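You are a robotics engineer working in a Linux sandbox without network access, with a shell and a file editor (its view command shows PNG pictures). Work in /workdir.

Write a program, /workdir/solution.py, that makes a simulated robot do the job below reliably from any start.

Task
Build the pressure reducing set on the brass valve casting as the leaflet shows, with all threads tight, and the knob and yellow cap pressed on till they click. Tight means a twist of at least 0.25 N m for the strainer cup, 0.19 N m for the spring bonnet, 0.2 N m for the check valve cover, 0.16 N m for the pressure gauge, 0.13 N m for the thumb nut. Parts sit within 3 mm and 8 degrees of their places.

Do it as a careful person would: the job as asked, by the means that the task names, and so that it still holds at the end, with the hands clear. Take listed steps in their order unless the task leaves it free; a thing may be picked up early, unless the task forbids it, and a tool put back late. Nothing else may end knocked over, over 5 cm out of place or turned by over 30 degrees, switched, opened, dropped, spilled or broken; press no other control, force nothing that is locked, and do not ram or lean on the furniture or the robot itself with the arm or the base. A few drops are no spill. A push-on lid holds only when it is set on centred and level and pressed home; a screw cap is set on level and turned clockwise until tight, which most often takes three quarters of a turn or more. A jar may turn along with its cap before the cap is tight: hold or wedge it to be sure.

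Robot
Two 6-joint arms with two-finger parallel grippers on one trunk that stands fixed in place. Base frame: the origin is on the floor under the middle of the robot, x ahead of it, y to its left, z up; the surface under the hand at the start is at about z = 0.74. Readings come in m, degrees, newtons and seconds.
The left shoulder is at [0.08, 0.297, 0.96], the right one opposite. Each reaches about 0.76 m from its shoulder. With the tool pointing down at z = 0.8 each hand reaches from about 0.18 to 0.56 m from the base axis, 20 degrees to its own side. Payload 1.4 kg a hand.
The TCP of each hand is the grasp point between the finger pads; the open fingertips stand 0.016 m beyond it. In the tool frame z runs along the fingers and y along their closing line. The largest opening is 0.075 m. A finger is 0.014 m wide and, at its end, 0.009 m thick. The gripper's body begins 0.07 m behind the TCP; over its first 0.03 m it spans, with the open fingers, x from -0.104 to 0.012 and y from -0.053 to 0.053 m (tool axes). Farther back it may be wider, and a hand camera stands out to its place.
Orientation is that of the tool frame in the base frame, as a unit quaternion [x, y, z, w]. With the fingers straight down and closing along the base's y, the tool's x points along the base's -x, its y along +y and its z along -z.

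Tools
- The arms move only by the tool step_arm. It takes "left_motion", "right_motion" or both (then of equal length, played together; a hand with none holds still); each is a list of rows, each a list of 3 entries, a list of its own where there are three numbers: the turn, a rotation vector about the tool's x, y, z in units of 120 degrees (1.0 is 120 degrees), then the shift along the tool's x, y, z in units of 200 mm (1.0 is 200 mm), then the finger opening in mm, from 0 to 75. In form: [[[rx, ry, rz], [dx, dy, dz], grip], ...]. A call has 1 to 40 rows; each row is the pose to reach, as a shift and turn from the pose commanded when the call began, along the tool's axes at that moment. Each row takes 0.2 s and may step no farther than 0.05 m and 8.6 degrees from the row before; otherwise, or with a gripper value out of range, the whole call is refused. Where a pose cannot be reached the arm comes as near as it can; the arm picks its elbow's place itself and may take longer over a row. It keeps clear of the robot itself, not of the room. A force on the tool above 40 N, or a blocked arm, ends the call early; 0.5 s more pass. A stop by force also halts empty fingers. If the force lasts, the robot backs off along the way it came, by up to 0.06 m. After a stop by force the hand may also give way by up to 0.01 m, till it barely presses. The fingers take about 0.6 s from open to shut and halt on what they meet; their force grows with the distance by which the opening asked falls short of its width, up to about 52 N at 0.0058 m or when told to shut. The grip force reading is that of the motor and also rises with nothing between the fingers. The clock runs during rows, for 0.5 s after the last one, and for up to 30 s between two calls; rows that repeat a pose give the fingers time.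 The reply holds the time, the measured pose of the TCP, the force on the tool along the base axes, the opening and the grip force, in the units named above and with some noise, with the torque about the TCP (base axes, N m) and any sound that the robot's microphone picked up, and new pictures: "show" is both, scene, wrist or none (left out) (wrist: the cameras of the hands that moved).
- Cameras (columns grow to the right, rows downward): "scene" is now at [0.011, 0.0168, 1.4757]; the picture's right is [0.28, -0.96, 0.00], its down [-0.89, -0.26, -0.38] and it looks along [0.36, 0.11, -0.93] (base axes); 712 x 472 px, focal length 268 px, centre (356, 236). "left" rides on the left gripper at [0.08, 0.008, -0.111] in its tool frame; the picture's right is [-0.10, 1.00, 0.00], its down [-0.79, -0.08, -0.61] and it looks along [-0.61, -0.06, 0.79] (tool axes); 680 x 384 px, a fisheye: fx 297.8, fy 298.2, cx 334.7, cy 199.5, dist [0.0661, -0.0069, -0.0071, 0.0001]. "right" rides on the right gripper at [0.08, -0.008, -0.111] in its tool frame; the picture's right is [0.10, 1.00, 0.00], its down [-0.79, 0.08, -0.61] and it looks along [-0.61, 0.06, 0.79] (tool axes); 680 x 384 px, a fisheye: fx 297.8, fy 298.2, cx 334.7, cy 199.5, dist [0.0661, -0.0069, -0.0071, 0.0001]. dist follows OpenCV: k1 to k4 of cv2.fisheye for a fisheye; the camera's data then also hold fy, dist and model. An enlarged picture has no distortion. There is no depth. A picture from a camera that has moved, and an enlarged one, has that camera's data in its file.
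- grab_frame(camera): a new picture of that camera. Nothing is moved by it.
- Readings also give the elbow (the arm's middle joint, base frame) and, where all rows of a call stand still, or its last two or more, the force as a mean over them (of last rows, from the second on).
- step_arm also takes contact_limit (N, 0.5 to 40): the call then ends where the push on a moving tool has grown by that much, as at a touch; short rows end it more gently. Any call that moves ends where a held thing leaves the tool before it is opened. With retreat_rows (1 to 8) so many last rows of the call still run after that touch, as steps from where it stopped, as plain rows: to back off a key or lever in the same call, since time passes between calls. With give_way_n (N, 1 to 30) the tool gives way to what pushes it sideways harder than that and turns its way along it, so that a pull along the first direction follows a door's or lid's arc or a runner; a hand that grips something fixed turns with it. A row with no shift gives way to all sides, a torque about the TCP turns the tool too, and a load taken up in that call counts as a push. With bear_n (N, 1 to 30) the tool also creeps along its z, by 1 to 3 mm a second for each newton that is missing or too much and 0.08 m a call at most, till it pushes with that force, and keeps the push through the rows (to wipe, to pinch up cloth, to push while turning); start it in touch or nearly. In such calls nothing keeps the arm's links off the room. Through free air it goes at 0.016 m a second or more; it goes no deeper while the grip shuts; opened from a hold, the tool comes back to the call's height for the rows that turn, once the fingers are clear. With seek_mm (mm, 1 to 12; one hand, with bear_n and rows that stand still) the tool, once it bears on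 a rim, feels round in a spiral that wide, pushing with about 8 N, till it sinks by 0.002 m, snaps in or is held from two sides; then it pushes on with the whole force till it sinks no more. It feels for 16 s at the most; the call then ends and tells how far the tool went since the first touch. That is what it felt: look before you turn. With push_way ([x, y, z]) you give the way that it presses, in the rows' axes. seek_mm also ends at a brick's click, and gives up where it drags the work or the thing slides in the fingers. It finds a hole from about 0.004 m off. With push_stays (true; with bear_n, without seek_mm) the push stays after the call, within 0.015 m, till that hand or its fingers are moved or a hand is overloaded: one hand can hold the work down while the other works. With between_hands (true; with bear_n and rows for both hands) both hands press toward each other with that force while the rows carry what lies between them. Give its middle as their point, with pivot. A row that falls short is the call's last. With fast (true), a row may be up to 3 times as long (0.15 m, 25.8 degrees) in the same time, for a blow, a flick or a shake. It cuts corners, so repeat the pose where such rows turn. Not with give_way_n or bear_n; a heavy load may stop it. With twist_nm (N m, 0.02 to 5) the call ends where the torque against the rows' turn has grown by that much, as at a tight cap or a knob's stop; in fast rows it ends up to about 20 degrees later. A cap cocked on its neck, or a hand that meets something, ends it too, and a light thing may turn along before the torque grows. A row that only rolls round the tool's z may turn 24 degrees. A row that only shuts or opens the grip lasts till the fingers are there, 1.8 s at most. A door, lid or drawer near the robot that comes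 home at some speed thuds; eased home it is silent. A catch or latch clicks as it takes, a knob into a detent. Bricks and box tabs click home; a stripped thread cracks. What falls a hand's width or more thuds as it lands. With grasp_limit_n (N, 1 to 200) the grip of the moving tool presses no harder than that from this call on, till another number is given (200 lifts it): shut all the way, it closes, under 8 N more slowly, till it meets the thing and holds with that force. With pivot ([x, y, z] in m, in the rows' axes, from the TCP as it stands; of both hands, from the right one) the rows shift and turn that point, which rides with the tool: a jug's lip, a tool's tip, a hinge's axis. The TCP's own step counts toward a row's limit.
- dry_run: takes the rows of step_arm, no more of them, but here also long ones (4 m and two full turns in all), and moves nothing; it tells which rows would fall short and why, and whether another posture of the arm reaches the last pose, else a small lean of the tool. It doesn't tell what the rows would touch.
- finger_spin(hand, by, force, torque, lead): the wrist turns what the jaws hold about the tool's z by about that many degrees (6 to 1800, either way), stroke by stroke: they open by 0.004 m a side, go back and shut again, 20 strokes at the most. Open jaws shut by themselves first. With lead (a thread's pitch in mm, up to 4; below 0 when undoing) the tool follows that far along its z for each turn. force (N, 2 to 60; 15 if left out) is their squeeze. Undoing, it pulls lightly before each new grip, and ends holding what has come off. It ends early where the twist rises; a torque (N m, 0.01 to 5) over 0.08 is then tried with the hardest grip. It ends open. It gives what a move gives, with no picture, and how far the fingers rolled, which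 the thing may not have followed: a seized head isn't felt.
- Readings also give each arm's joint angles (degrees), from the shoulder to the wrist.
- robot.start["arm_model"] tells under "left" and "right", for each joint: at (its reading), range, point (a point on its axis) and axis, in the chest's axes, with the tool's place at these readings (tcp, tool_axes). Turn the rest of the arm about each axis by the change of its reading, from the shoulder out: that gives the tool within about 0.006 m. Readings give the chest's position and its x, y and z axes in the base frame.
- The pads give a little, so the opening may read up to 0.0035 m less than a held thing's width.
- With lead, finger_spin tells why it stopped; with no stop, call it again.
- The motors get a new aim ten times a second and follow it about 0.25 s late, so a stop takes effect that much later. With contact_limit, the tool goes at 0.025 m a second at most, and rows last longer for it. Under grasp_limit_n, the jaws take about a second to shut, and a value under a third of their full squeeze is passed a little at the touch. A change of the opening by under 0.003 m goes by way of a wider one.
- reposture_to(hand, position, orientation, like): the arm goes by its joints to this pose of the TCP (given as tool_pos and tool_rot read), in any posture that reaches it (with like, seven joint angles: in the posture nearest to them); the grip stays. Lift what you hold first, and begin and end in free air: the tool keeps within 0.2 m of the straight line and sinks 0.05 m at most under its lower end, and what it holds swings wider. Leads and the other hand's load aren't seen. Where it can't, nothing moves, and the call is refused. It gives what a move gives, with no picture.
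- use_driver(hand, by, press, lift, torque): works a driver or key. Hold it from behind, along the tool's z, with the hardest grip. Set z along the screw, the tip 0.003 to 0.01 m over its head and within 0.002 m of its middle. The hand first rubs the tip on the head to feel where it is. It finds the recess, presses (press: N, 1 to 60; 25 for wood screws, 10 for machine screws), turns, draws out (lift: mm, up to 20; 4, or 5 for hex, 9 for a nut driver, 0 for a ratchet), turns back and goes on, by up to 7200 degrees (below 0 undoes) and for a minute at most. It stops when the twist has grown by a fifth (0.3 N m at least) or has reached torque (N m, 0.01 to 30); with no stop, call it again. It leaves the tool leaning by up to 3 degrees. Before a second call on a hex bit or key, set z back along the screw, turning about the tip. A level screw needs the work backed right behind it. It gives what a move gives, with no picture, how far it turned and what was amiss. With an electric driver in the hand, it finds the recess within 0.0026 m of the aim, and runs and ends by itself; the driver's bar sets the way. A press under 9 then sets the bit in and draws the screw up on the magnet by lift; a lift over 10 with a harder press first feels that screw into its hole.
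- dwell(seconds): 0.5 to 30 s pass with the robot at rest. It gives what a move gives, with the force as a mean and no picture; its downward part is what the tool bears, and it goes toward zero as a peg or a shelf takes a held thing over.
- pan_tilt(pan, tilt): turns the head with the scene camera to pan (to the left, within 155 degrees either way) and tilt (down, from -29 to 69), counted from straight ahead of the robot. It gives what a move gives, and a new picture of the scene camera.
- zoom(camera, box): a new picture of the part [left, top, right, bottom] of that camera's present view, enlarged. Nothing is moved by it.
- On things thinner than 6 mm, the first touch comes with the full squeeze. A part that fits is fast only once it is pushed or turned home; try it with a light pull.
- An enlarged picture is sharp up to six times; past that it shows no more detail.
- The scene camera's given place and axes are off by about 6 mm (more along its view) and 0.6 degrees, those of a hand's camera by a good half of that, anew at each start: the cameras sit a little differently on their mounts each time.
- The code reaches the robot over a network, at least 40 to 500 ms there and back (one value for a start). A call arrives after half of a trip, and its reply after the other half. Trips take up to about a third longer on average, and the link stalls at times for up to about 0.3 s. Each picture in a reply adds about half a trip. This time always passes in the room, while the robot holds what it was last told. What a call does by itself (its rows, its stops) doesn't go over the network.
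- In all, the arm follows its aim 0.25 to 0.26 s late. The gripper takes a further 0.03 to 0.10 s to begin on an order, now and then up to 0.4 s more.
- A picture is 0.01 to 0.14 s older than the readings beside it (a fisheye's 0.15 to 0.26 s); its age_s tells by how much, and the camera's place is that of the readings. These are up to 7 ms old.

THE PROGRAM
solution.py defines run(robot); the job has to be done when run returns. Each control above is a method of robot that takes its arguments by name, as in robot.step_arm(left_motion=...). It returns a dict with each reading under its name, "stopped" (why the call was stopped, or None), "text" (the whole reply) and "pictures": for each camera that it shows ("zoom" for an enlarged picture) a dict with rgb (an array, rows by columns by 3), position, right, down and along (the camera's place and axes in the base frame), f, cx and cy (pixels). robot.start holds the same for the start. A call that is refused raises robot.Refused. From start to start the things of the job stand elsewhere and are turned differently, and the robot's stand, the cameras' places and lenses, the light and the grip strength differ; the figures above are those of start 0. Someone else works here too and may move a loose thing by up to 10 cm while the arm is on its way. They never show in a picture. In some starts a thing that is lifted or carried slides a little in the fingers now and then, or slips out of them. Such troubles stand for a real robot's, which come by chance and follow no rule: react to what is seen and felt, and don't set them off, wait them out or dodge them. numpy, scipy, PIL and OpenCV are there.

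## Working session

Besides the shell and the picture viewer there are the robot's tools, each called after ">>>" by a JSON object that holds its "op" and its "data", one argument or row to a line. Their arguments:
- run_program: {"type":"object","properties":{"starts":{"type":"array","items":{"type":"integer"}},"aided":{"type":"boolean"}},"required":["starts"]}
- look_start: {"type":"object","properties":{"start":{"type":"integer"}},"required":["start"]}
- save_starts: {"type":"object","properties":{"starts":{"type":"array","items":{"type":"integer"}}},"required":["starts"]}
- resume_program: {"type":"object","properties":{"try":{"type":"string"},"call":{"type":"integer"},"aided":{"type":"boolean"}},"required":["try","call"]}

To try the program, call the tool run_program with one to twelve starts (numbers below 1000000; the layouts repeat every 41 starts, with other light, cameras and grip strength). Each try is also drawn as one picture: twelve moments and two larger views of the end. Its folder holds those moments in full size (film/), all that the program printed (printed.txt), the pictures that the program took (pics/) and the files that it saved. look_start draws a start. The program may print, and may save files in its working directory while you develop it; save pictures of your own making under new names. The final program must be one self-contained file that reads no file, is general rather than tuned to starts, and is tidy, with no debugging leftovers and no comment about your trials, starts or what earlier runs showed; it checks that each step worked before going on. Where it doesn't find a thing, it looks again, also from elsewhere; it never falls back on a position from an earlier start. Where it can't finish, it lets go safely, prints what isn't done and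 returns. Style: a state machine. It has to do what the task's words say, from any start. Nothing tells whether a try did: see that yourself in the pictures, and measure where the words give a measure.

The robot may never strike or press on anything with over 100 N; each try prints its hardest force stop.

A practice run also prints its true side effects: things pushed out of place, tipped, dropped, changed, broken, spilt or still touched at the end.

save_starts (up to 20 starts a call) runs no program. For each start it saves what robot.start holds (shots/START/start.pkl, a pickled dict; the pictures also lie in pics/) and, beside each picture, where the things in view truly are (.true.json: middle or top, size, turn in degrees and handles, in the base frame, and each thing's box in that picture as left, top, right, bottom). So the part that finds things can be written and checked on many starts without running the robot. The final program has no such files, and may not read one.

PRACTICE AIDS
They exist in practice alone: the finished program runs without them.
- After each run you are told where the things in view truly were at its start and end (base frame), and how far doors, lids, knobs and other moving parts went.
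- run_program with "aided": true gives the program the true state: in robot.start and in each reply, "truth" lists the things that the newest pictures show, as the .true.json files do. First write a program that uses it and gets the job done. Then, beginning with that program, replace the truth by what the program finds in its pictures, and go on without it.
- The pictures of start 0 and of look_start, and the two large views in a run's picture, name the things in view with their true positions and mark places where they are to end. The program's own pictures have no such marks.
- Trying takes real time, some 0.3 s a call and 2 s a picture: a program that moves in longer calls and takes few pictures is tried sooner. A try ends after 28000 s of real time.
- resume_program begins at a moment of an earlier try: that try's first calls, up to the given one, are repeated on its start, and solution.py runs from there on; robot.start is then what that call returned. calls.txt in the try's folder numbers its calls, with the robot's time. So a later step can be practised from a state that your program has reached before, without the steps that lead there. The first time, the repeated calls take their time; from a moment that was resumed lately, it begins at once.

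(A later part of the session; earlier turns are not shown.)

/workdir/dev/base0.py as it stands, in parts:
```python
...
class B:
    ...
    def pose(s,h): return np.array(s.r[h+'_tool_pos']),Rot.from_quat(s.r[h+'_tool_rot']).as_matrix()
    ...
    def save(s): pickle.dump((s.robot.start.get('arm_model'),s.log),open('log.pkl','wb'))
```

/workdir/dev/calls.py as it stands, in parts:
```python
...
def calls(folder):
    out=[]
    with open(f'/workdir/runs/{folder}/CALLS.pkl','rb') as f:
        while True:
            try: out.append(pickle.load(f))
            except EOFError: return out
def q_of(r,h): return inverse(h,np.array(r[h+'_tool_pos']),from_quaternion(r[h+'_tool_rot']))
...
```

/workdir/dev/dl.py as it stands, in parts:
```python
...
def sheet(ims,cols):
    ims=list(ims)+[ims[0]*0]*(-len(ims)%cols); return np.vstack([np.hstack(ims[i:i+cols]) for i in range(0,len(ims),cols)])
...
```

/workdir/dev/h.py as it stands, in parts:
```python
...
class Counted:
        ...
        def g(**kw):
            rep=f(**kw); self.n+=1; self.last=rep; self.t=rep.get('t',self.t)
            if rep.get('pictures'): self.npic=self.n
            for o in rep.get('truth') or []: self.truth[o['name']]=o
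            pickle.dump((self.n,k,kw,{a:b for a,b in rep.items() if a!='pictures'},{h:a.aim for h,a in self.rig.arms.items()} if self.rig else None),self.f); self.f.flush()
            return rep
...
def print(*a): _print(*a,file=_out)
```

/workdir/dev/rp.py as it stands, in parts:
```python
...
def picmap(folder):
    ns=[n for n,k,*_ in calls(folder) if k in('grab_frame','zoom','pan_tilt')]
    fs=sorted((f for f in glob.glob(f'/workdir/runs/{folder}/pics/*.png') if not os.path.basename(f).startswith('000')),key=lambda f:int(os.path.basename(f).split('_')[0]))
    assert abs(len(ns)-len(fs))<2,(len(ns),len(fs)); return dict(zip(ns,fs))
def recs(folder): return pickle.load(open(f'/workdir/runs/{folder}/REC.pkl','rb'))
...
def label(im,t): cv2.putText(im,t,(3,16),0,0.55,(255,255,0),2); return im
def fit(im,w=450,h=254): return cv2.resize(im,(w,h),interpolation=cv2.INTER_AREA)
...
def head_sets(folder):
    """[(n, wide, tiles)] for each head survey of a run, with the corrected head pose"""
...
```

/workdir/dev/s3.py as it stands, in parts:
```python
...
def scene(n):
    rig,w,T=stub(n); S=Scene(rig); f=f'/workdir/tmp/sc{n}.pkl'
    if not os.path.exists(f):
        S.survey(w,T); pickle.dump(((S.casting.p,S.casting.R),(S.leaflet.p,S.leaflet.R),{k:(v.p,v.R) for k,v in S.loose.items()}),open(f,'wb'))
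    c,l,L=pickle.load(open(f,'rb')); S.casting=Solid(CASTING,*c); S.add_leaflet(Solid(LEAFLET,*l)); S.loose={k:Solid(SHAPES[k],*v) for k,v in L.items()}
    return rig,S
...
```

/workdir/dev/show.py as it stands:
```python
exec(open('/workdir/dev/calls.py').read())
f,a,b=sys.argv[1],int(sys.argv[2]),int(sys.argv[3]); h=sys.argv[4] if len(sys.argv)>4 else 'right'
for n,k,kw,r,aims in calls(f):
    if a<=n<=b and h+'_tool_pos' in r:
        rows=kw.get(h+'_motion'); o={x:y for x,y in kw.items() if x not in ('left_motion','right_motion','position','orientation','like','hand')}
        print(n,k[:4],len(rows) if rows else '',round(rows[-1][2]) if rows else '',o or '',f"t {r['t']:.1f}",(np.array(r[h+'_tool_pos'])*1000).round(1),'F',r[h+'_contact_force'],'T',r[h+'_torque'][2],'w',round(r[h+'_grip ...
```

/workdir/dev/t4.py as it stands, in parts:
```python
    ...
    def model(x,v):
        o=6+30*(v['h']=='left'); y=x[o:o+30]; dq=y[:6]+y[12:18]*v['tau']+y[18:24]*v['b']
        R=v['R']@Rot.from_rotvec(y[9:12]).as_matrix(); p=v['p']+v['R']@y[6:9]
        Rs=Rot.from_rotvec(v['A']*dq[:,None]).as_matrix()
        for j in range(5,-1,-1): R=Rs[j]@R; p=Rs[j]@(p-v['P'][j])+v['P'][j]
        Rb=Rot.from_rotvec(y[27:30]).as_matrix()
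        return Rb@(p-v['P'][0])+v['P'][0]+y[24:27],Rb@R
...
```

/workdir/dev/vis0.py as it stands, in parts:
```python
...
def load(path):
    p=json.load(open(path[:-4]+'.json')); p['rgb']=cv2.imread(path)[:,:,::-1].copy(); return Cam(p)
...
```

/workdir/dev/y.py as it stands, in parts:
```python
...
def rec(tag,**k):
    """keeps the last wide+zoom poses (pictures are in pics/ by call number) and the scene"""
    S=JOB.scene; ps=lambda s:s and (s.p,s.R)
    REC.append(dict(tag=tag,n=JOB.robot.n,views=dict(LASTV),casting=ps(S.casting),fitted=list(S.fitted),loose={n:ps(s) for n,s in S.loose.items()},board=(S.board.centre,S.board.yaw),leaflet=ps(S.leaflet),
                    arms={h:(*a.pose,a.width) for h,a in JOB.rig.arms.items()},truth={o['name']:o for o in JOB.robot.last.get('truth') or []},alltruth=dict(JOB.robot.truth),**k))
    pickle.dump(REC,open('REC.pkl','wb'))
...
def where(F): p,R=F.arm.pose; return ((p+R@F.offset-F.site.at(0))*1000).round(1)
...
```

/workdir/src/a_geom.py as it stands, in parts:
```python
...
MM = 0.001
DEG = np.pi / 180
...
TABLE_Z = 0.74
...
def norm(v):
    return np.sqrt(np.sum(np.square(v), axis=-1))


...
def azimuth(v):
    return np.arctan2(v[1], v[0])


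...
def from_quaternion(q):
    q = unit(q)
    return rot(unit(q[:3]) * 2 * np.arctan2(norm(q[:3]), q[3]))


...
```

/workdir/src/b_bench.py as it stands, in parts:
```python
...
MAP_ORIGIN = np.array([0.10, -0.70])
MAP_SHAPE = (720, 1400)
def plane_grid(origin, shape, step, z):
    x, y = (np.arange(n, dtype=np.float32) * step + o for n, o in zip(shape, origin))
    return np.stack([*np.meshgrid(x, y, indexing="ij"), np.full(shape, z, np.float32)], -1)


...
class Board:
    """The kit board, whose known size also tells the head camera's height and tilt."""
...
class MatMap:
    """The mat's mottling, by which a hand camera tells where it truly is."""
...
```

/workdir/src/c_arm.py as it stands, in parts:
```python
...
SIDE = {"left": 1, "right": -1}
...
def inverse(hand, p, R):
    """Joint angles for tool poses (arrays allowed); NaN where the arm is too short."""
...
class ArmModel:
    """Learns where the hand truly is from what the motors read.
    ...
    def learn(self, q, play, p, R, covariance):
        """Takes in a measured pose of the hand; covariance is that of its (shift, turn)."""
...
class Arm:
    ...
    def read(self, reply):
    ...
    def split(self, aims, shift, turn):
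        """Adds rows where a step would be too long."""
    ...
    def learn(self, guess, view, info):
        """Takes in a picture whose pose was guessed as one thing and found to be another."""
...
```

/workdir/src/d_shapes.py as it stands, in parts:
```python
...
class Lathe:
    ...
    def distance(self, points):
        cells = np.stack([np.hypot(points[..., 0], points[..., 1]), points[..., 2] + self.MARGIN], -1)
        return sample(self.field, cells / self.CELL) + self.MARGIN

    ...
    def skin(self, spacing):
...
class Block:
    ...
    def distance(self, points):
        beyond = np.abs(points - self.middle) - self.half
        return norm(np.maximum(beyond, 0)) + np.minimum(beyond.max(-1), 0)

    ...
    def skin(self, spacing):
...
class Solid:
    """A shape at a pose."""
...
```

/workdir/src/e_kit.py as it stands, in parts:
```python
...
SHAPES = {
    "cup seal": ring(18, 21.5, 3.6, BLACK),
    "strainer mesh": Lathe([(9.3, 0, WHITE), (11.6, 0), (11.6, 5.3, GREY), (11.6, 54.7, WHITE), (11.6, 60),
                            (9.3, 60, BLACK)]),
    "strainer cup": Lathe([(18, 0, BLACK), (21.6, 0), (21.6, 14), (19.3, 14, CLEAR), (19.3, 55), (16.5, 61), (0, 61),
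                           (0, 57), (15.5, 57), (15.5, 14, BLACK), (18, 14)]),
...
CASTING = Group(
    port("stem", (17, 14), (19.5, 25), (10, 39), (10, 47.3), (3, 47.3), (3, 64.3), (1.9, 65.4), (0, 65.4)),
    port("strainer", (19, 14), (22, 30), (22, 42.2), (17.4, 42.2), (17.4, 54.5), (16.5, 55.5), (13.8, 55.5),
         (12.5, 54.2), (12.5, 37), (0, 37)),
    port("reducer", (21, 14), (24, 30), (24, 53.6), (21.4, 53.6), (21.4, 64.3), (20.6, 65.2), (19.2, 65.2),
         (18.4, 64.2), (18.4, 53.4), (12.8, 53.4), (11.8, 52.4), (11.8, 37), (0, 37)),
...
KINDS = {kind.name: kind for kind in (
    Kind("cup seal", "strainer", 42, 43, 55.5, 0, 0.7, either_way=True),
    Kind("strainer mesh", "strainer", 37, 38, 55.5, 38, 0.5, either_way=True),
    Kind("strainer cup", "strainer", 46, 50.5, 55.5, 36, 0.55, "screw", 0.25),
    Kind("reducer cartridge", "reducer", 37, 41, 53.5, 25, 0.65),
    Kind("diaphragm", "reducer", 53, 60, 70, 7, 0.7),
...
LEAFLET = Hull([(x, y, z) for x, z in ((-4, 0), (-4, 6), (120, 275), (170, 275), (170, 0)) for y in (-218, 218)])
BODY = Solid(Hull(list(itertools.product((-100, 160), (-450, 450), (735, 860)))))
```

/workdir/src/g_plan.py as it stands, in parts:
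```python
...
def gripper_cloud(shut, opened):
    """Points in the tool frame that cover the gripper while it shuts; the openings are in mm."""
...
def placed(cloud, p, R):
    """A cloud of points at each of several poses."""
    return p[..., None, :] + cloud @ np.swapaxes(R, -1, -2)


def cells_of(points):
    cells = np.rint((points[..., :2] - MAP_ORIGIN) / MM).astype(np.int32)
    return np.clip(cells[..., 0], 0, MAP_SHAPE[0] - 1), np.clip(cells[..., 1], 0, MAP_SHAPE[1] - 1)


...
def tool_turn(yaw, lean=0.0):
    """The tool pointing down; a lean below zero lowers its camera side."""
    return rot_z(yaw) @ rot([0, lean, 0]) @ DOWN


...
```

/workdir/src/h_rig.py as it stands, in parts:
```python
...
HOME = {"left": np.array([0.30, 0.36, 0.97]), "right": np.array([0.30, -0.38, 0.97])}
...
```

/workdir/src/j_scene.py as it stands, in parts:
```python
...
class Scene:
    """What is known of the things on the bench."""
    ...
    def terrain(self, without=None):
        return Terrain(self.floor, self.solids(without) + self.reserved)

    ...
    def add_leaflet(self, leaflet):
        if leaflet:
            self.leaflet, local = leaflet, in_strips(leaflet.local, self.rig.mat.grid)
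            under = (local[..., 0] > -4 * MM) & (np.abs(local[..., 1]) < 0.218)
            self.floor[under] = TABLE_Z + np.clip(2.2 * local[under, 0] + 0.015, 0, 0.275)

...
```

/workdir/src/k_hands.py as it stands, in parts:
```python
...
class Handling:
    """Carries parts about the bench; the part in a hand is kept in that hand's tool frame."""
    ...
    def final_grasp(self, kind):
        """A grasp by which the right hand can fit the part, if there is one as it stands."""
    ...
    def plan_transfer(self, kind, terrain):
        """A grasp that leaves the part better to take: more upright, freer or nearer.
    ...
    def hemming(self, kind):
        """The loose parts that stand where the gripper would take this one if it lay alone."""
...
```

```bash
cd /workdir; cat dev/fake.py dev/dl.py dev/calls.py dev/u2.py; cat dev/base0.py | head -40; cat build.py; ls shots | head -50 | tr '\n' ' '
```

```text
"""smoke test of solution.py with a perfect, blind fake robot: fake.py FOLDER CALL"""
import sys,os,json,traceback
os.makedirs('/workdir/tmp/fake',exist_ok=True); os.chdir('/workdir/tmp/fake')
exec(compile(open('/workdir/solution.py').read(),'/workdir/solution.py','exec'))
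from scipy.spatial.transform import Rotation as RR
class Fake:
    Refused=ValueError; start={}; t=0; calls=0
    def bind(self,rig):
        self.rig=rig; self.P={h:forward(h,a.q)[:2] for h,a in rig.arms.items()}; self.w={h:a.width for h,a in rig.arms.items()}
    def rep(self,**k):
        r=dict(stopped=None,text='',truth=[],t=self.t,pictures={},**k); self.calls+=1
        for h,(p,R) in self.P.items(): r.update({h+'_tool_pos':p,h+'_tool_rot':RR.from_matrix(R).as_quat(),h+'_contact_force':[0,0,0],h+'_torque':[0,0,0],h+'_grip_width':self.w[h]*MM,h+'_grasp_force':0,h+'_joint angles':[0]*7})
        return r
    def dry_run(self,**k): return {'text':'every row is in reach'}
    def step_arm(self,**k):
        for h in SIDE:
            rows=k.get(h+'_motion')
            if rows:
                assert len(rows)<=40; json.dumps(rows); a=self.rig.arms[h]; p,R,_=forward(h,a.q if a.aim is None else a.aim); t,s,g=rows[-1]; self.t+=.5+.2*len(rows)
                self.P[h]=(p+R@np.array(s)*.2,R@rot(np.array(t)*120*DEG)); self.w[h]=g if g else 20
        json.dumps(k); return self.rep()
    def finger_spin(self,**k): return self.rep()
    def reposture_to(self,hand,position,orientation,like): json.dumps([position,orientation,like]); self.t+=.9; self.P[hand]=(np.array(position),from_quaternion(orientation)); return self.rep()
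    def dwell(self,**k): return self.rep()
    def pic(self,h,key):
        r=self.rep(); self.t+=.3
        if h=='scene': v=self.rig.overview; c,C=v.p,v.R
        else: a=self.rig.arms[h]; p,R=self.P[h]; c,C=p+R@a.mount_p,R@a.mount_R
        r['pictures'][key]=dict(rgb=np.full((384,680,3),90,np.uint8),position=c,right=C[:,0],down=C[:,1],along=C[:,2],f=500,cx=340,cy=192); return r
    def grab_frame(self,camera): return self.pic(camera,camera)
    def zoom(self,camera,box): json.dumps(box); return self.pic(camera,'zoom')
Scene.look_at=globals().get('_look_at',Scene.look_at)
F=Fake(); F.start={h+'_joint angles':[0]*7 for h in SIDE}; _u=unstash
def unstash(robot,folder,n):
    o=_u(robot,folder,n); x=o[0] if isinstance(o,tuple) else o; F.bind(x if isinstance(x,Rig) else x.rig); return o
t0=time.time(); run(F); print('calls',F.calls,'sim',F.t,'cpu',time.time()-t0)
"""dev loader: executes the src modules into one namespace"""
import glob, json, pickle, os, sys, time
os.environ.setdefault('OMP_NUM_THREADS','1'); os.environ.setdefault('OPENBLAS_NUM_THREADS','1')
for _f in sorted(glob.glob('/workdir/src/[a-z]_*.py')):
    exec(compile(open(_f).read(),_f,'exec'))
np.set_printoptions(precision=2,suppress=True,linewidth=200)
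def load(path):
    p=json.load(open(path[:-4]+'.json')); p['rgb']=cv2.imread(path)[:,:,::-1].copy(); return View(p)
def survey_dir(s):
    return '/workdir/runs/005_start1' if s==1 else (f'/workdir/runs/006_start{s}' if 2<=s<=9 else f'/workdir/runs/007_start{s}')
def tiles(s): return [load(f) for f in sorted(glob.glob(survey_dir(s)+'/pics/*zoom.png'))[:12]]
def truth(s): return {o['name']:o for o in json.load(open(f'/workdir/shots/{s}/pics/000_scene.true.json'))['things']}
def save(name,im): cv2.imwrite('/workdir/tmp/'+name+'.png',np.ascontiguousarray(np.clip(im,0,255).astype(np.uint8)[...,::-1] if im.ndim==3 else np.clip(im,0,255).astype(np.uint8)))
def crop(view,centre,half,size=300,pts=None,label=None):
    c=view.project(np.array(centre)); k=size/(2*half*view.scale(np.array(centre)))
    M=np.array([[k,0,size/2-k*c[0]],[0,k,size/2-k*c[1]]]); im=cv2.warpAffine(view.rgb,M,(size,size),flags=cv2.INTER_CUBIC)
    if pts is not None:
        for u in np.clip((view.project(pts)-c)*k+size/2,-99,9999): cv2.circle(im,(int(u[0]*16),int(u[1]*16)),10,(255,0,255),-1,cv2.LINE_AA,4)
    if label: cv2.putText(im,label,(2,12),0,0.4,(255,255,0),1)
    return im
def sheet(ims,cols):
    ims=list(ims)+[ims[0]*0]*(-len(ims)%cols); return np.vstack([np.hstack(ims[i:i+cols]) for i in range(0,len(ims),cols)])
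def best_tile(T,X): return max(T,key=lambda v:np.min(np.minimum(v.project(np.array(X)),v.size-v.project(np.array(X)))))
def plot(series,w=330,h=250,title=''):
    im=np.full((h,w,3),255,np.uint8); A=np.concatenate([np.c_[x,y] for x,y in series]); lo,hi=A.min(0),A.max(0); hi=hi+1e-9
    f=lambda x,y:np.c_[30+(np.asarray(x)-lo[0])/(hi[0]-lo[0])*(w-40),h-20-(np.asarray(y)-lo[1])/(hi[1]-lo[1])*(h-40)].astype(np.int32)
    cv2.polylines(im,[f([lo[0],hi[0]],[0,0]),f([0,0],[lo[1],hi[1]])],False,(200,200,200))
    for k,(x,y) in enumerate(series):
        c=[(200,0,0),(0,0,220),(0,150,0),(200,0,200),(0,150,150),(0,0,0)][k%6]; cv2.polylines(im,[f(x,y)],False,c,1,cv2.LINE_AA)
        for u in f(x,y): cv2.circle(im,tuple(map(int,u)),2,c,-1)
    for t,u in ((f'{hi[1]:.2f} {title}',(2,12)),(f'{lo[1]:.2f}',(2,h-22)),(f'{lo[0]:.2f}',(25,h-5)),(f'{hi[0]:.2f}',(w-45,h-5))): cv2.putText(im,t,u,0,0.4,(0,0,0),1)
    return im
def use(n): exec(compile(open(f'/workdir/dev/{n}.py').read().split("\nif __name__")[0],n,'exec'),globals())
exec(open('/workdir/dev/dl.py').read())
def calls(folder):
    out=[]
    with open(f'/workdir/runs/{folder}/CALLS.pkl','rb') as f:
        while True:
            try: out.append(pickle.load(f))
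            except EOFError: return out
def q_of(r,h): return inverse(h,np.array(r[h+'_tool_pos']),from_quaternion(r[h+'_tool_rot']))
def steps(folder,h):
    """(n, kind, q0, aim0, aim1, q1, reply, kw) for moves with known aims"""
    C=calls(folder); q=None; out=[]
    for i,(n,k,kw,r,aims) in enumerate(C):
        if h+'_tool_pos' not in r: continue
        q1=q_of(r,h); mine=kw.get('hand')==h or h+'_motion' in kw
        if mine and q is not None and aims and i+1<len(C) and C[i+1][4][h] is not None: out.append((n,k,q,aims[h],C[i+1][4][h],q1,r,kw))
        q=q1
    return out
exec(open('/workdir/dev/rp.py').read())
ims=[]
for a in sys.argv[1:]:
    f,n=a.split(':'); r=[r for r in recs(f) if r['tag']=='look' and r['n']==int(n)][0]
    S=scene_of(f,r); k=KINDS[r['kind']]; old=S.loose.get(k.name); S.loose[k.name]=Solid(k.shape,*r['was'])
    arm=FakeArm(r['hand'],*r['arms'][r['hand']]); new=S.look_at(arm,k); v=view_of(f,r,'zoom')
    print(a,r['truth'].get(k.name),old and old.middle*1000,new and new.middle*1000)
    ims.append(label(fit(draw(v,*[s for s in (old,new) if s]),600,339),a))
save('m',sheet(ims,2))
import numpy as np, pickle, time, os
from scipy.spatial.transform import Rotation as Rot
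np.set_printoptions(precision=2,suppress=True,linewidth=200)
def proj(p,X):
    d=np.array(X)-p['position']; z=d@p['along']
    return np.array([p['cx']+p['f']*(d@p['right'])/z, p['cy']+p['f']*(d@p['down'])/z])
DOWN=np.diag([-1.,1,-1])
def Rz(a): return Rot.from_euler('z',a,degrees=True).as_matrix()
class B:
    def __init__(s,robot):
        s.robot=robot; s.r=robot.start; s.log=[]; s.grip={'left':75,'right':75}
    def call(s,name,**k):
        r=getattr(s.robot,name)(**k)
        if 'left_tool_pos' in r: s.r=r
        s.log.append((name,k,{a:(b if a!='pictures' else {c:{x:y for x,y in p.items() if x!='rgb'} for c,p in b.items()}) for a,b in r.items()}))
        return r
    def pose(s,h): return np.array(s.r[h+'_tool_pos']),Rot.from_quat(s.r[h+'_tool_rot']).as_matrix()
    def rel(s,h,dp,dr=(0,0,0),step=0.03,hold=0,grip=None,**k):
        dp=np.array(dp,float);dr=np.array(dr,float)
        if grip is not None: s.grip[h]=grip
        n=int(max(1,np.ceil(np.linalg.norm(dp)/step),np.ceil(np.degrees(np.linalg.norm(dr))/8)))
        rows=[[list(np.degrees(dr)*f/120),list(dp*f/0.2),s.grip[h]] for f in [(i+1)/n for i in range(n)]+[1]*hold]
        return s.call('step_arm',**{h+'_motion':rows},**k)
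    def goto(s,h,p,R,it=1,**k):
        for i in range(it):
            p0,R0=s.pose(h)
            r=s.rel(h,R0.T@(np.array(p)-p0),Rot.from_matrix(R0.T@R).as_rotvec(),**k)
        return r
    def err(s,h,p,R):
        p0,R0=s.pose(h); return (p0-p)*1000,np.degrees(Rot.from_matrix(R0@R.T).as_rotvec())
    def survey(s):
        s.call('reposture_to',hand='right',position=[0.1,-0.6,1.0],orientation=[0,1,0,0])
        s.call('reposture_to',hand='left',position=[0.1,0.62,1.0],orientation=[0,1,0,0])
        p=s.call('pan_tilt',pan=0,tilt=62)['pictures']['scene']
        w=p['f']*0.40; h=w*472/712
        for x in (0.25,0.43,0.62):
            for y in (0.40,0.14,-0.12,-0.38):
                u,v=proj(p,[x,y,0.76])
                s.call('zoom',camera='scene',box=[u-w/2,v-h/2,u+w/2,v+h/2])
    def save(s): pickle.dump((s.robot.start.get('arm_model'),s.log),open('log.pkl','wb'))
"""build.py [dev files...]: src/* (+ dev additions) -> solution.py"""
import glob,sys
parts=sorted(glob.glob('/workdir/src/[a-z]_*.py'))+sys.argv[1:]
open('/workdir/solution.py','w').write(''.join(open(f).read() for f in parts))
compile(open('/workdir/solution.py').read(),'solution.py','exec')
0 1 10 11 12 13 14 15 16 17 18 19 2 3 4 5 6 7 8 9 
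```

```bash
cd /workdir; cat src/d_shapes.py
```

```text
# ---------------------------------------------------------------- shapes

class Lathe:
    """A body of revolution about z.

    Its profile's corners are listed anticlockwise as (radius, height) in mm; a third entry gives
    the colour from that corner on.
    """

    CELL, MARGIN = 0.5 * MM, 30 * MM

    def __init__(self, corners):
        self.colours = []
        for corner in corners:
            self.colours.append(corner[2] if len(corner) > 2 else self.colours[-1])
        self.starts = np.array([corner[:2] for corner in corners]) * MM
        self.ends = np.roll(self.starts, -1, 0)
        self.normals = unit((self.ends - self.starts)[:, ::-1] * [1, -1])
        self.faces = np.flatnonzero(self.starts[:, 0] + self.ends[:, 0] > 0)

    @cached_property
    def field(self):
        radius, height = self.starts.max(0) + self.MARGIN
        grid = np.stack(np.meshgrid(np.arange(0, radius, self.CELL) + 1e-7,
                                    np.arange(-self.MARGIN, height, self.CELL) + 1e-7), -1)
        nearest, inside = np.inf, False
        for a, b in zip(self.starts[self.faces], self.ends[self.faces]):
            along = np.clip((grid - a) @ (b - a) / np.sum((b - a) ** 2), 0, 1)
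            nearest = np.minimum(nearest, norm(grid - a - along[..., None] * (b - a)))
            share = (grid[..., 1] - a[1]) / (b[1] - a[1] + 1e-15)
            inside = inside ^ ((share >= 0) & (share < 1) & (a[0] + share * (b[0] - a[0]) > grid[..., 0]))
        return np.minimum(np.where(inside, -nearest, nearest) - self.MARGIN, 0).astype(np.float32)

    def distance(self, points):
        cells = np.stack([np.hypot(points[..., 0], points[..., 1]), points[..., 2] + self.MARGIN], -1)
        return sample(self.field, cells / self.CELL) + self.MARGIN

    @staticmethod
    def swept(corner, angles):
        r, h, angles = np.broadcast_arrays(corner[..., 0], corner[..., 1], angles)
        return np.stack([r * np.cos(angles), r * np.sin(angles), h], -1)

    def edges(self, eye, spacing):
        points, tangents = [], []
        for k in self.faces:
            a, b, normal = self.starts[k], self.ends[k], self.normals[k]
            if a[0] > 0:
                angles = np.linspace(0, 2 * np.pi, max(8, int(2 * np.pi * a[0] / spacing)), endpoint=False)
                ring = self.swept(a, angles + k)
                seen = np.any([np.sum(self.swept(n, angles + k) * (eye - ring), 1) > 0
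                               for n in (normal, self.normals[k - 1])], 0)
                points.append(ring[seen])
                tangents.append(cross(UP, ring[seen]) / a[0])
            count = int(norm(b - a) / spacing)
            if count and normal[0] > 0.1:
                cosine = (a[0] - normal[1] * (eye[2] - a[1]) / normal[0]) / (norm(eye[:2]) + 1e-9)
                line = a + (b - a) * (np.arange(count)[:, None] + 0.5) / count
                for angle in (azimuth(eye) + np.array([-1, 1]) * np.arccos(cosine) if abs(cosine) < 1 else ()):
                    points.append(self.swept(line, angle))
                    tangents.append(np.tile(self.swept(unit(b - a), angle), (count, 1)))
        return np.concatenate(points), np.concatenate(tangents)

    def skin(self, spacing):
        points, normals, colours = [], [], []
        for k in self.faces:
            a, b = self.starts[k], self.ends[k]
            count = int(np.pi * (a[0] + b[0]) * norm(b - a) / spacing ** 2 + 0.5)
            share, angles = (np.arange(count) + 0.5) / max(count, 1), np.arange(count) * 2.399963
            if abs(b[0] - a[0]) > 1e-6:
                share = (np.sqrt(a[0] ** 2 + share * (b[0] ** 2 - a[0] ** 2)) - a[0]) / (b[0] - a[0])
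            points.append(self.swept(a + share[:, None] * (b - a), angles))
            normals.append(self.swept(self.normals[k], angles))
            colours += [self.colours[k]] * count
        return np.concatenate(points), np.concatenate(normals), np.array(colours, int)


class Block:
    """A box between two corners, given in mm."""

    def __init__(self, low, high, colour):
        self.middle, self.half = (np.add(high, low) / 2 * MM, np.subtract(high, low) / 2 * MM)
        self.colour = colour

    def distance(self, points):
        beyond = np.abs(points - self.middle) - self.half
        return norm(np.maximum(beyond, 0)) + np.minimum(beyond.max(-1), 0)

    def steps(self, axis, spacing):
        count = max(1, int(2 * self.half[axis] / spacing))
        return ((np.arange(count) + 0.5) / count * 2 - 1)[:, None] * self.half[axis] * np.eye(3)[axis]

    def edges(self, eye, spacing):
        points, tangents = [], []
        for axis, *signs in itertools.product(range(3), (-1, 1), (-1, 1)):
            corner = np.insert(signs, axis, 0)
            if np.any(corner * (eye - self.middle) > self.half):
                points.append(self.middle + corner * self.half + self.steps(axis, spacing))
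                tangents.append(np.tile(np.eye(3)[axis], (len(points[-1]), 1)))
        return np.concatenate(points), np.concatenate(tangents)

    def skin(self, spacing):
        points, normals = [], []
        for axis, sign in itertools.product(range(3), (-1, 1)):
            normal = sign * np.eye(3)[axis]
            face = self.steps(axis - 1, spacing)[:, None] + self.steps(axis - 2, spacing)
            points.append(self.middle + normal * self.half + face.reshape(-1, 3))
            normals.append(np.tile(normal, (len(points[-1]), 1)))
        points = np.concatenate(points)
        return points, np.concatenate(normals), np.full(len(points), self.colour)


class Hull:
    """A convex solid, given by its corners in mm; it only hides things."""

    def __init__(self, corners):
        self.corners = np.array(corners, float) * MM
        planes = []
        for a, b, c in itertools.combinations(self.corners, 3):
            for normal in unit(cross(b - a, c - a) * [[1e6], [-1e6]]):
                if norm(normal) > 0.9 and np.max((self.corners - a) @ normal) < 1e-7:
                    planes.append([*normal, -normal @ a])
        self.planes = np.unique(np.round(planes, 5), axis=0)

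    def distance(self, points):
        return np.max(points @ self.planes[:, :3].T + self.planes[:, 3], -1)


class Group:
    """Shapes joined rigidly; each piece is a shape, or a shape with its place and turn."""

    def __init__(self, *pieces):
        self.pieces = [Solid(*piece) if isinstance(piece, tuple) else Solid(piece) for piece in pieces]

    def distance(self, points):
        return np.min([piece.distance(points) for piece in self.pieces], 0)

    def edges(self, eye, spacing):
        return tuple(map(np.concatenate, zip(*[piece.all_edges(eye, spacing) for piece in self.pieces])))

    def skin(self, spacing):
        return tuple(map(np.concatenate, zip(*[piece.skin(spacing) for piece in self.pieces])))


@lru_cache(maxsize=None)
def skin_of(shape, spacing):
    points, normals, colours = shape.skin(spacing)
    outside = shape.distance(points) > -0.2 * MM
    return points[outside], normals[outside], colours[outside]


@lru_cache(maxsize=None)
def ball_of(shape):
    points = shape.corners if isinstance(shape, Hull) else skin_of(shape, 3 * MM)[0]
    middle = (points.min(0) + points.max(0)) / 2
    return middle, norm(points - middle).max() + 2 * MM


class Solid:
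    """A shape at a pose."""

    def __init__(self, shape, p=(0, 0, 0), R=np.eye(3)):
        self.shape, self.p, self.R = shape, np.array(p, float), R

    @property
    def axis(self):
        return self.R[:, 2]

    @property
    def middle(self):
        return self.at(ball_of(self.shape)[0])

    @property
    def size(self):
        return ball_of(self.shape)[1]

    def pieces(self):
        if not isinstance(self.shape, Group):
            return [self]
        return [piece.carried(self.p, self.R) for piece in self.shape.pieces]

    def at(self, local):
        return self.p + np.asarray(local) @ self.R.T

    def local(self, points):
        return (points - self.p) @ self.R

    def carried(self, p, R):
        """The solid after it was given relative to a frame, and that frame is at this pose."""
        return Solid(self.shape, p + R @ self.p, R @ self.R)

    def turned(self, pivot, R):
        return Solid(self.shape, pivot + R @ (self.p - pivot), R @ self.R)

    def relative(self, p, R):
        return Solid(self.shape, R.T @ (self.p - p), R.T @ self.R)

    def distance(self, points):
        return self.shape.distance(self.local(points))

    def all_edges(self, eye, spacing):
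        points, tangents = self.shape.edges(self.local(eye), spacing)
        return self.at(points), tangents @ self.R.T

    def skin(self, spacing):
        points, normals, colours = skin_of(self.shape, spacing)
        return self.at(points), normals @ self.R.T, colours

    def hides(self, points, eye, margin=-0.15 * MM):
        """Which of the points lie behind this solid."""
        rays, middle, size = unit(eye - points), self.middle, self.size + max(margin, 0)
        along = np.sum((middle - points) * rays, 1)
        half = np.sqrt(np.maximum(size ** 2 - norm(middle - points) ** 2 + along ** 2, 0))
        near = (half > 0) & (along + half > 0)
        hidden = np.zeros(len(points), bool)
        if near.any():
            first, last = np.maximum(along - half, 0)[near], (along + half)[near]
            depths = first[:, None] + (last - first)[:, None] * np.linspace(0.1, 1, 24) ** 1.7
            hidden[near] = self.distance(points[near, None] + depths[..., None] * rays[near, None]).min(1) < margin
        return hidden

    def edges(self, eye, spacing, others=()):
        """The edges that can be seen from the eye, and their tangents."""
        points, tangents = self.all_edges(eye, spacing)
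        seen = ~self.hides(points, eye) & (self.distance(points) > -0.2 * MM)
        for other in others:
            seen[seen] = ~other.hides(points[seen], eye, 0.5 * MM)
        return points[seen], tangents[seen]


def refine(solid, views, shift, turn, reaches, others=(), frame=np.eye(3)):
    """Fits a solid's pose to the pictures' edges.

    shift and turn tell how far the pose may be off, along and about the frame's axes.
    Gives the solid, and the share of its edges that were met.
    """
    middle = solid.middle

    def posed(x):
        R = rot(frame @ x[3:])
        return Solid(solid.shape, middle + frame @ x[:3] + R @ (solid.p - middle), R @ solid.R)

    def model(x):
        now, entries = posed(x), []
        for view in views:
            points, tangents = now.edges(view.p, max(1.2 * MM, now.size / 50), others)
            entries.append((lambda x, view=view, local=now.local(points): (view, posed(x).at(local)),
                            tangents, None))
        return entries

    sigma = np.maximum(np.r_[np.broadcast_to(shift, 3), np.broadcast_to(turn, 3)], 1e-6)
    x, share, _ = fit_edges(model, np.zeros(6), sigma, np.array(reaches) * MM)
    return posed(x), share
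```

```bash
cd /workdir; rm -f tmp/m.png; cat > dev/v1.py <<'E'
exec(open('/workdir/dev/rp.py').read())
ims=[]
for a in sys.argv[1:]:
    f,n=a.split(':'); pm=picmap(f); n=max(k for k in pm if k<=int(n)); ims.append(label(fit(cv2.imread(pm[n])[:,:,::-1].copy(),600,339),f'{f} {n}'))
save('m',sheet(ims,2 if len(ims)<7 else 3))
E
python3 dev/v1.py 027_start2:511 027_start2:513 027_start11:1368 027_start11:1370 027_start3:904 027_start3:906; python3 dev/show.py 027_start2 505 516; python3 dev/show.py 027_start11 1362 1372
```

```text
505 dwel   {'seconds': 0.5} t 680.5 [ 343.3 -320.6  878. ] F [1.0, 0.3, -1.8] T 0.02 w 74.8 0.1 roll -2.8  
508 step 8 20 {'fast': True} t 683.7 [188.9 185.2 810. ] F [-2.9, -7.1, 0.3] T 0.04 w 20.4 0.1 roll 77.7  
509 step 1 20  t 684.6 [192.  184.2 805.7] F [-1.4, -3.9, -0.1] T 0.05 w 20.4 0.1 roll 78.3  
510 dwel   {'seconds': 0.5} t 685.8 [192.1 184.3 805.9] F [-0.3, 1.4, -1.3] T 0.05 w 20.4 0.1 roll 78.2  
512 dwel   {'seconds': 0.5} t 687.8 [192.2 184.3 805.9] F [-0.4, 1.4, 0.3] T 0.0 w 20.4 0.2 roll 78.2  
514 repo    t 689.9 [191.7 184.5 805.9] F [0.3, 0.4, 0.3] T -0.01 w 20.4 0.1 roll 78.3  
515 step 1 28  t 691.0 [191.4 184.7 806.2] F [-0.2, 0.5, 0.3] T -0.02 w 28.3 0.0 roll 78.3  
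516 step 13 28  t 694.6 [193.7 180.7 936.3] F [2.8, 8.8, 1.9] T -0.02 w 28.3 0.1 roll 77.7  
1362 dwel   {'seconds': 0.5} t 1963.2 [ 380.  -167.6  845.8] F [0.3, 0.5, -1.4] T 0.02 w 75.1 0.1 roll -42.8  
1365 step 6 33 {'fast': True} t 1966.9 [181.3 155.5 813. ] F [-3.0, -6.9, -0.4] T 0.04 w 33.2 0.1 roll 70.9  
1366 step 1 33  t 1967.9 [184.6 154.2 801.1] F [0.1, 0.1, 2.0] T -0.03 w 33.2 0.0 roll 70.9  
1367 dwel   {'seconds': 0.5} t 1969.2 [184.6 154.  801.1] F [-0.2, 0.7, 0.9] T 0.02 w 33.2 0.1 roll 70.9  
1369 dwel   {'seconds': 0.5} t 1971.0 [184.6 153.9 800.9] F [-0.4, 0.2, 0.6] T -0.04 w 33.2 0.1 roll 70.9  
1371 repo    t 1973.1 [184.3 154.3 801. ] F [-1.6, -0.6, -0.2] T 0.02 w 33.2 0.0 roll 70.9  
1372 step 1 41  t 1974.1 [184.5 154.4 801.1] F [0.1, 0.2, 0.1] T -0.01 w 40.8 0.1 roll 70.9  
```

View /workdir/tmp/m.png

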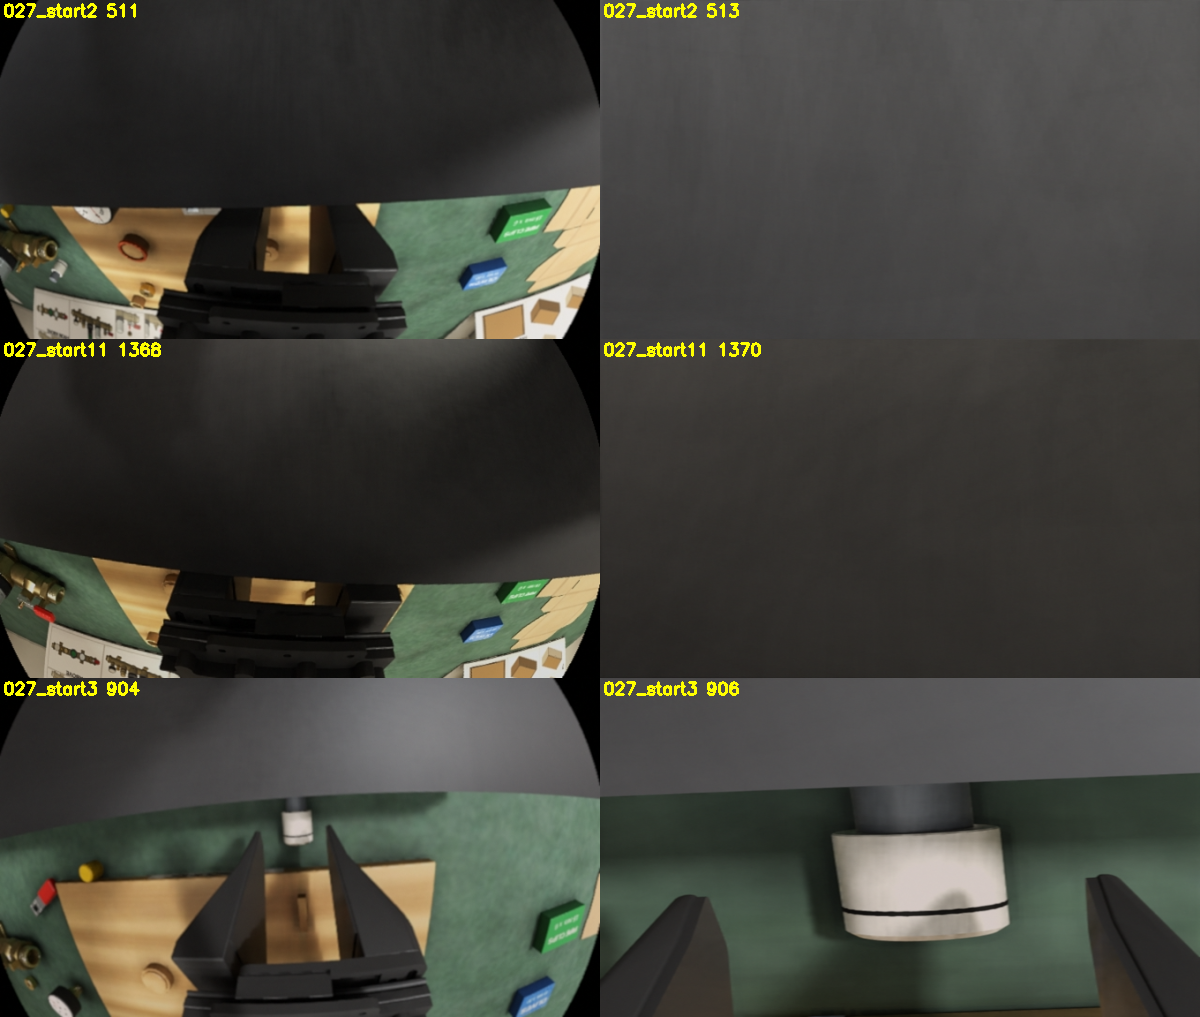

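```bash
cd /workdir; cat > dev/off.py <<'E'
"""offline planning: hands_at(folder, n) gives a Handling as it stood at call n"""
exec(open('/workdir/dev/rp.py').read())
class OffArm(Arm):
    def __init__(s,hand,x=None,mount=None):
        s.hand=hand; s.model=ArmModel(hand); s.play=np.zeros(6); s.grip=s.width=75.; s.aim=None
        if x is not None: s.model.x=x.copy()
        s.q=inverse(hand,HOME[hand],tool_turn(0)); s.mount_p,s.mount_R,s.camera=mount
    def blocked(s,postures):
        cloud=gripper_cloud(0,40)[::2]
        return np.array([BODY.distance(placed(cloud,*s.model.pose(q,s.play))).min()<-0.004 for q in postures])
class OffRig: pass
def kept(folder):
    fn=f'/workdir/keep/{folder}.pkl'
    if not os.path.exists(fn):
        n,wide,T=next(head_sets(folder)); weight=MatMap(T).weight>0
        C={c[0]:c[3] for c in calls(folder)}; R=recs(folder); X={}; M={}
        for h in SIDE:
            m=ArmModel(h); last=None
            for r in R[1:]:
                if 'models' in r: m.x=r['models'][h]; continue
                k=max(k for k in C if k<=r['n'] and h+'_tool_pos' in C[k]); q=q_of(C[k],h)
                if last is None or norm(q-last)>0.05: m.learn(q,np.zeros(6),*r['arms'][h][:2],np.diag([1e-6]*3+[1e-5]*3)); last=q
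            X[h]=m.x; cam=load(f'/workdir/start0/pics/000_{h}.png'); cam.rgb=None
            r0=dict(left=([0.3057,0.2506,0.9742],[0,1,.003,.002]),right=([0.2697,-0.0334,0.9759],[-.003,1,.004,-.001]))[h]; p,Rr=np.array(r0[0]),from_quaternion(r0[1])
            M[h]=(Rr.T@(cam.p-p),Rr.T@cam.R,cam.__dict__)
        pickle.dump(dict(weight=np.packbits(weight),X=X,M=M,recs=R),open(fn,'wb'))
    return pickle.load(open(fn,'rb'))
def hands_at(folder,n,tags=None):
    K=kept(folder); r=[r for r in K['recs'] if r['n']<=n and (tags is None or r['tag'] in tags)][-1]
    rig=OffRig(); rig.board=Board(*r['board']); rig.mat=OffRig(); rig.mat.grid=plane_grid(MAP_ORIGIN,MAP_SHAPE,MM,TABLE_Z); rig.mat.weight=np.unpackbits(K['weight']).reshape(MAP_SHAPE)
    def cam(d): v=object.__new__(View); v.__dict__.update(d); return v
    rig.arms={h:OffArm(h,K['X'][h],(*K['M'][h][:2],cam(K['M'][h][2]))) for h in SIDE}
    S=Scene(rig); S.casting=Solid(CASTING,*r['casting']); S.add_leaflet(r['leaflet'] and Solid(LEAFLET,*r['leaflet']))
    S.fitted=list(r['fitted']); S.loose={k:Solid(SHAPES[k],*v) for k,v in r['loose'].items()}
    H=Handling(rig,S); H.make_way=lambda *a:None; H.rec=r; return H
def plan_pic(H,stances=(),solids=()):
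    S=H.scene; T=S.terrain(); h=np.maximum(T.floor,T.things); im=cv2.applyColorMap(np.clip((h-.73)/.14*255,0,255).astype(np.uint8),cv2.COLORMAP_VIRIDIS)[...,::-1].copy()
    for s in stances:
        c=placed(gripper_cloud(round(s.width),round(s.opening)),s.p,s.R); i,j=cells_of(c); im[i,j]=np.where(c[:,2:]<.8,(255,0,0),(255,200,200))
    for s in solids: im[cells_of(s.skin(2*MM)[0])]=(255,255,255)
    return np.ascontiguousarray(im[::-1,::-1])
def say(g): return g and f'{g.arm.hand[0]} c {g.cost:.1f} lean {g.lean/DEG:.0f} yaw {azimuth(g.R[:,1])/DEG-90:.0f} pitch {np.arctan2(g.R[2,0],-g.R[2,2])/DEG:.0f} p {g.p*1000} open {g.opening:.0f}'
E
cat > tmp/a.py <<'E'
exec(open('/workdir/dev/off.py').read())
for s in (2,3,4,5,6,7,8,9,11,12,13,16):
    K=kept(f'027_start{s}'); print(s,[(K['X'][h][:6]/DEG).round(1) for h in SIDE])
E
time python3 tmp/a.py
```

```text
2 [array([ 0.6,  0.1,  0.6, -0.6, -1.7, -1.6]), array([ 0.6,  0.4,  0.7, -0.5, -1.1, -1. ])]
3 [array([ 1.3,  0.2,  0.1,  0.6, -1.3, -0. ]), array([ 0.9,  0.6,  0. , -1.4,  0. ,  1.3])]
4 [array([-0.8,  0.4, -0.1,  0.1,  3.7,  4.8]), array([0.2, 0.8, 0.1, 0.2, 0.5, 3.1])]
5 [array([-0.5,  0.6, -0.1, -0.2,  1.9, -2.4]), array([-0.1,  0.5, -0.3,  1.5,  0.8, -1. ])]
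6 [array([-0.8,  0.1,  0.4,  2.8,  3. ,  2.8]), array([-0.5, -0.2, -0.4,  1.9,  2.9, -2.8])]
7 [array([ 0.1,  0.2,  0.5, -4.6,  1.7,  1.6]), array([-0.2,  0.7,  0.1, -0.8,  2.8, -0.2])]
8 [array([-0. ,  0.1, -0.3,  0.8,  2.4,  0.8]), array([ 0.6,  0.3,  0.3, -0.1, -0.4,  1.1])]
9 [array([ 0.3,  0.5,  0.3,  0. , -1.4, -3. ]), array([ 0.1,  0.6,  0.1, -1.7, -0.3, -1.6])]
11 [array([ 0.1, -0. ,  0.2,  1.6, -1.6, -0.1]), array([ 0.2,  0.3, -0. , -2.3, -0.9, -1.7])]
12 [array([-0. ,  0.5,  0.7,  0.7,  0.6, -0.3]), array([ 0.4,  0.2,  0.5, -2.4, -1.1,  1.5])]
13 [array([ 1.4,  0.2,  0.2,  1.5, -2.4, -6.1]), array([ 0.8,  0.5,  0.4, -1.9, -0.5,  0.8])]
16 [array([ 0.9,  0.7,  0.5, -1.1, -1.6,  0.8]), array([ 0.9,  0.3, -0.5,  3.5, -1.3, -2.7])]
real	1m27.291s
user	1m26.057s
sys	0m1.096s
```

```bash
cd /workdir; rm -f tmp/m.png; cat > tmp/a.py <<'E'
exec(open('/workdir/dev/off.py').read())
ims=[]
for f,n,name in (('027_start3',870,'check valve'),('027_start3',913,'check valve'),('027_start7',1272,'test point cap'),('027_start8',827,'fibre washer'),('027_start16',1289,'stop lever'),('027_start9',1271,'check valve cover')):
    H=hands_at(f,n); k=KINDS[name]; p=H.scene.loose[name]; t0=time.time()
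    plan=H.plan_transfer(k,H.scene.terrain(name)); print(f,n,name,p.middle*1000,p.axis,H.rec['alltruth'].get(name,{}).get('centre'),say(H.final_grasp(k)),plan and (say(plan[0]),plan[1]),[h.name for h in H.hemming(k)],f'{time.time()-t0:.1f}')
    ims.append(label(fit(plan_pic(H,[plan[0]] if plan else [],[p])[:,200:1300],660,432),f'{f} {name}'))
save('m',sheet(ims,2))
E
time python3 tmp/a.py
```

```text
027_start3 870 check valve [179.33 298.03 750.49] [-0.98 -0.03 -0.22] [0.181, 0.297, 0.75] None ('l c 4.5 lean 102 yaw 2 pitch -1 p [190.63 298.13 764.54] open 36', 1) ['stop lever'] 5.4
027_start3 913 check valve [179.15 300.32 749.99] [-1.   -0.02 -0.01] [0.181, 0.297, 0.75] None ('l c 3.3 lean 96 yaw 1 pitch 6 p [179.59 300.14 757.45] open 36', 1) [] 2.7
027_start7 1272 test point cap [534.34 -33.18 748.1 ] [ 0.01 -1.   -0.  ] [0.54, -0.038, 0.748] None None [] 4.9
027_start8 827 fibre washer [457.32  68.93 754.57] [ 0. -0.  1.] [0.454, 0.071, 0.766] None None [] 3.6
027_start16 1289 stop lever [307.18 187.7  758.75] [0. 0. 1.] [0.301, 0.193, 0.766] None None [] 0.5
027_start9 1271 check valve cover [ 305.35 -219.43  755.38] [ 0.25  0.94 -0.23] [0.307, -0.215, 0.755] None ('r c 2.0 lean -90 yaw 76 pitch 13 p [ 303.51 -223.93  768.34] open 49', 1) [] 2.7
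real	0m24.750s
user	0m23.944s
sys	0m0.776s
```

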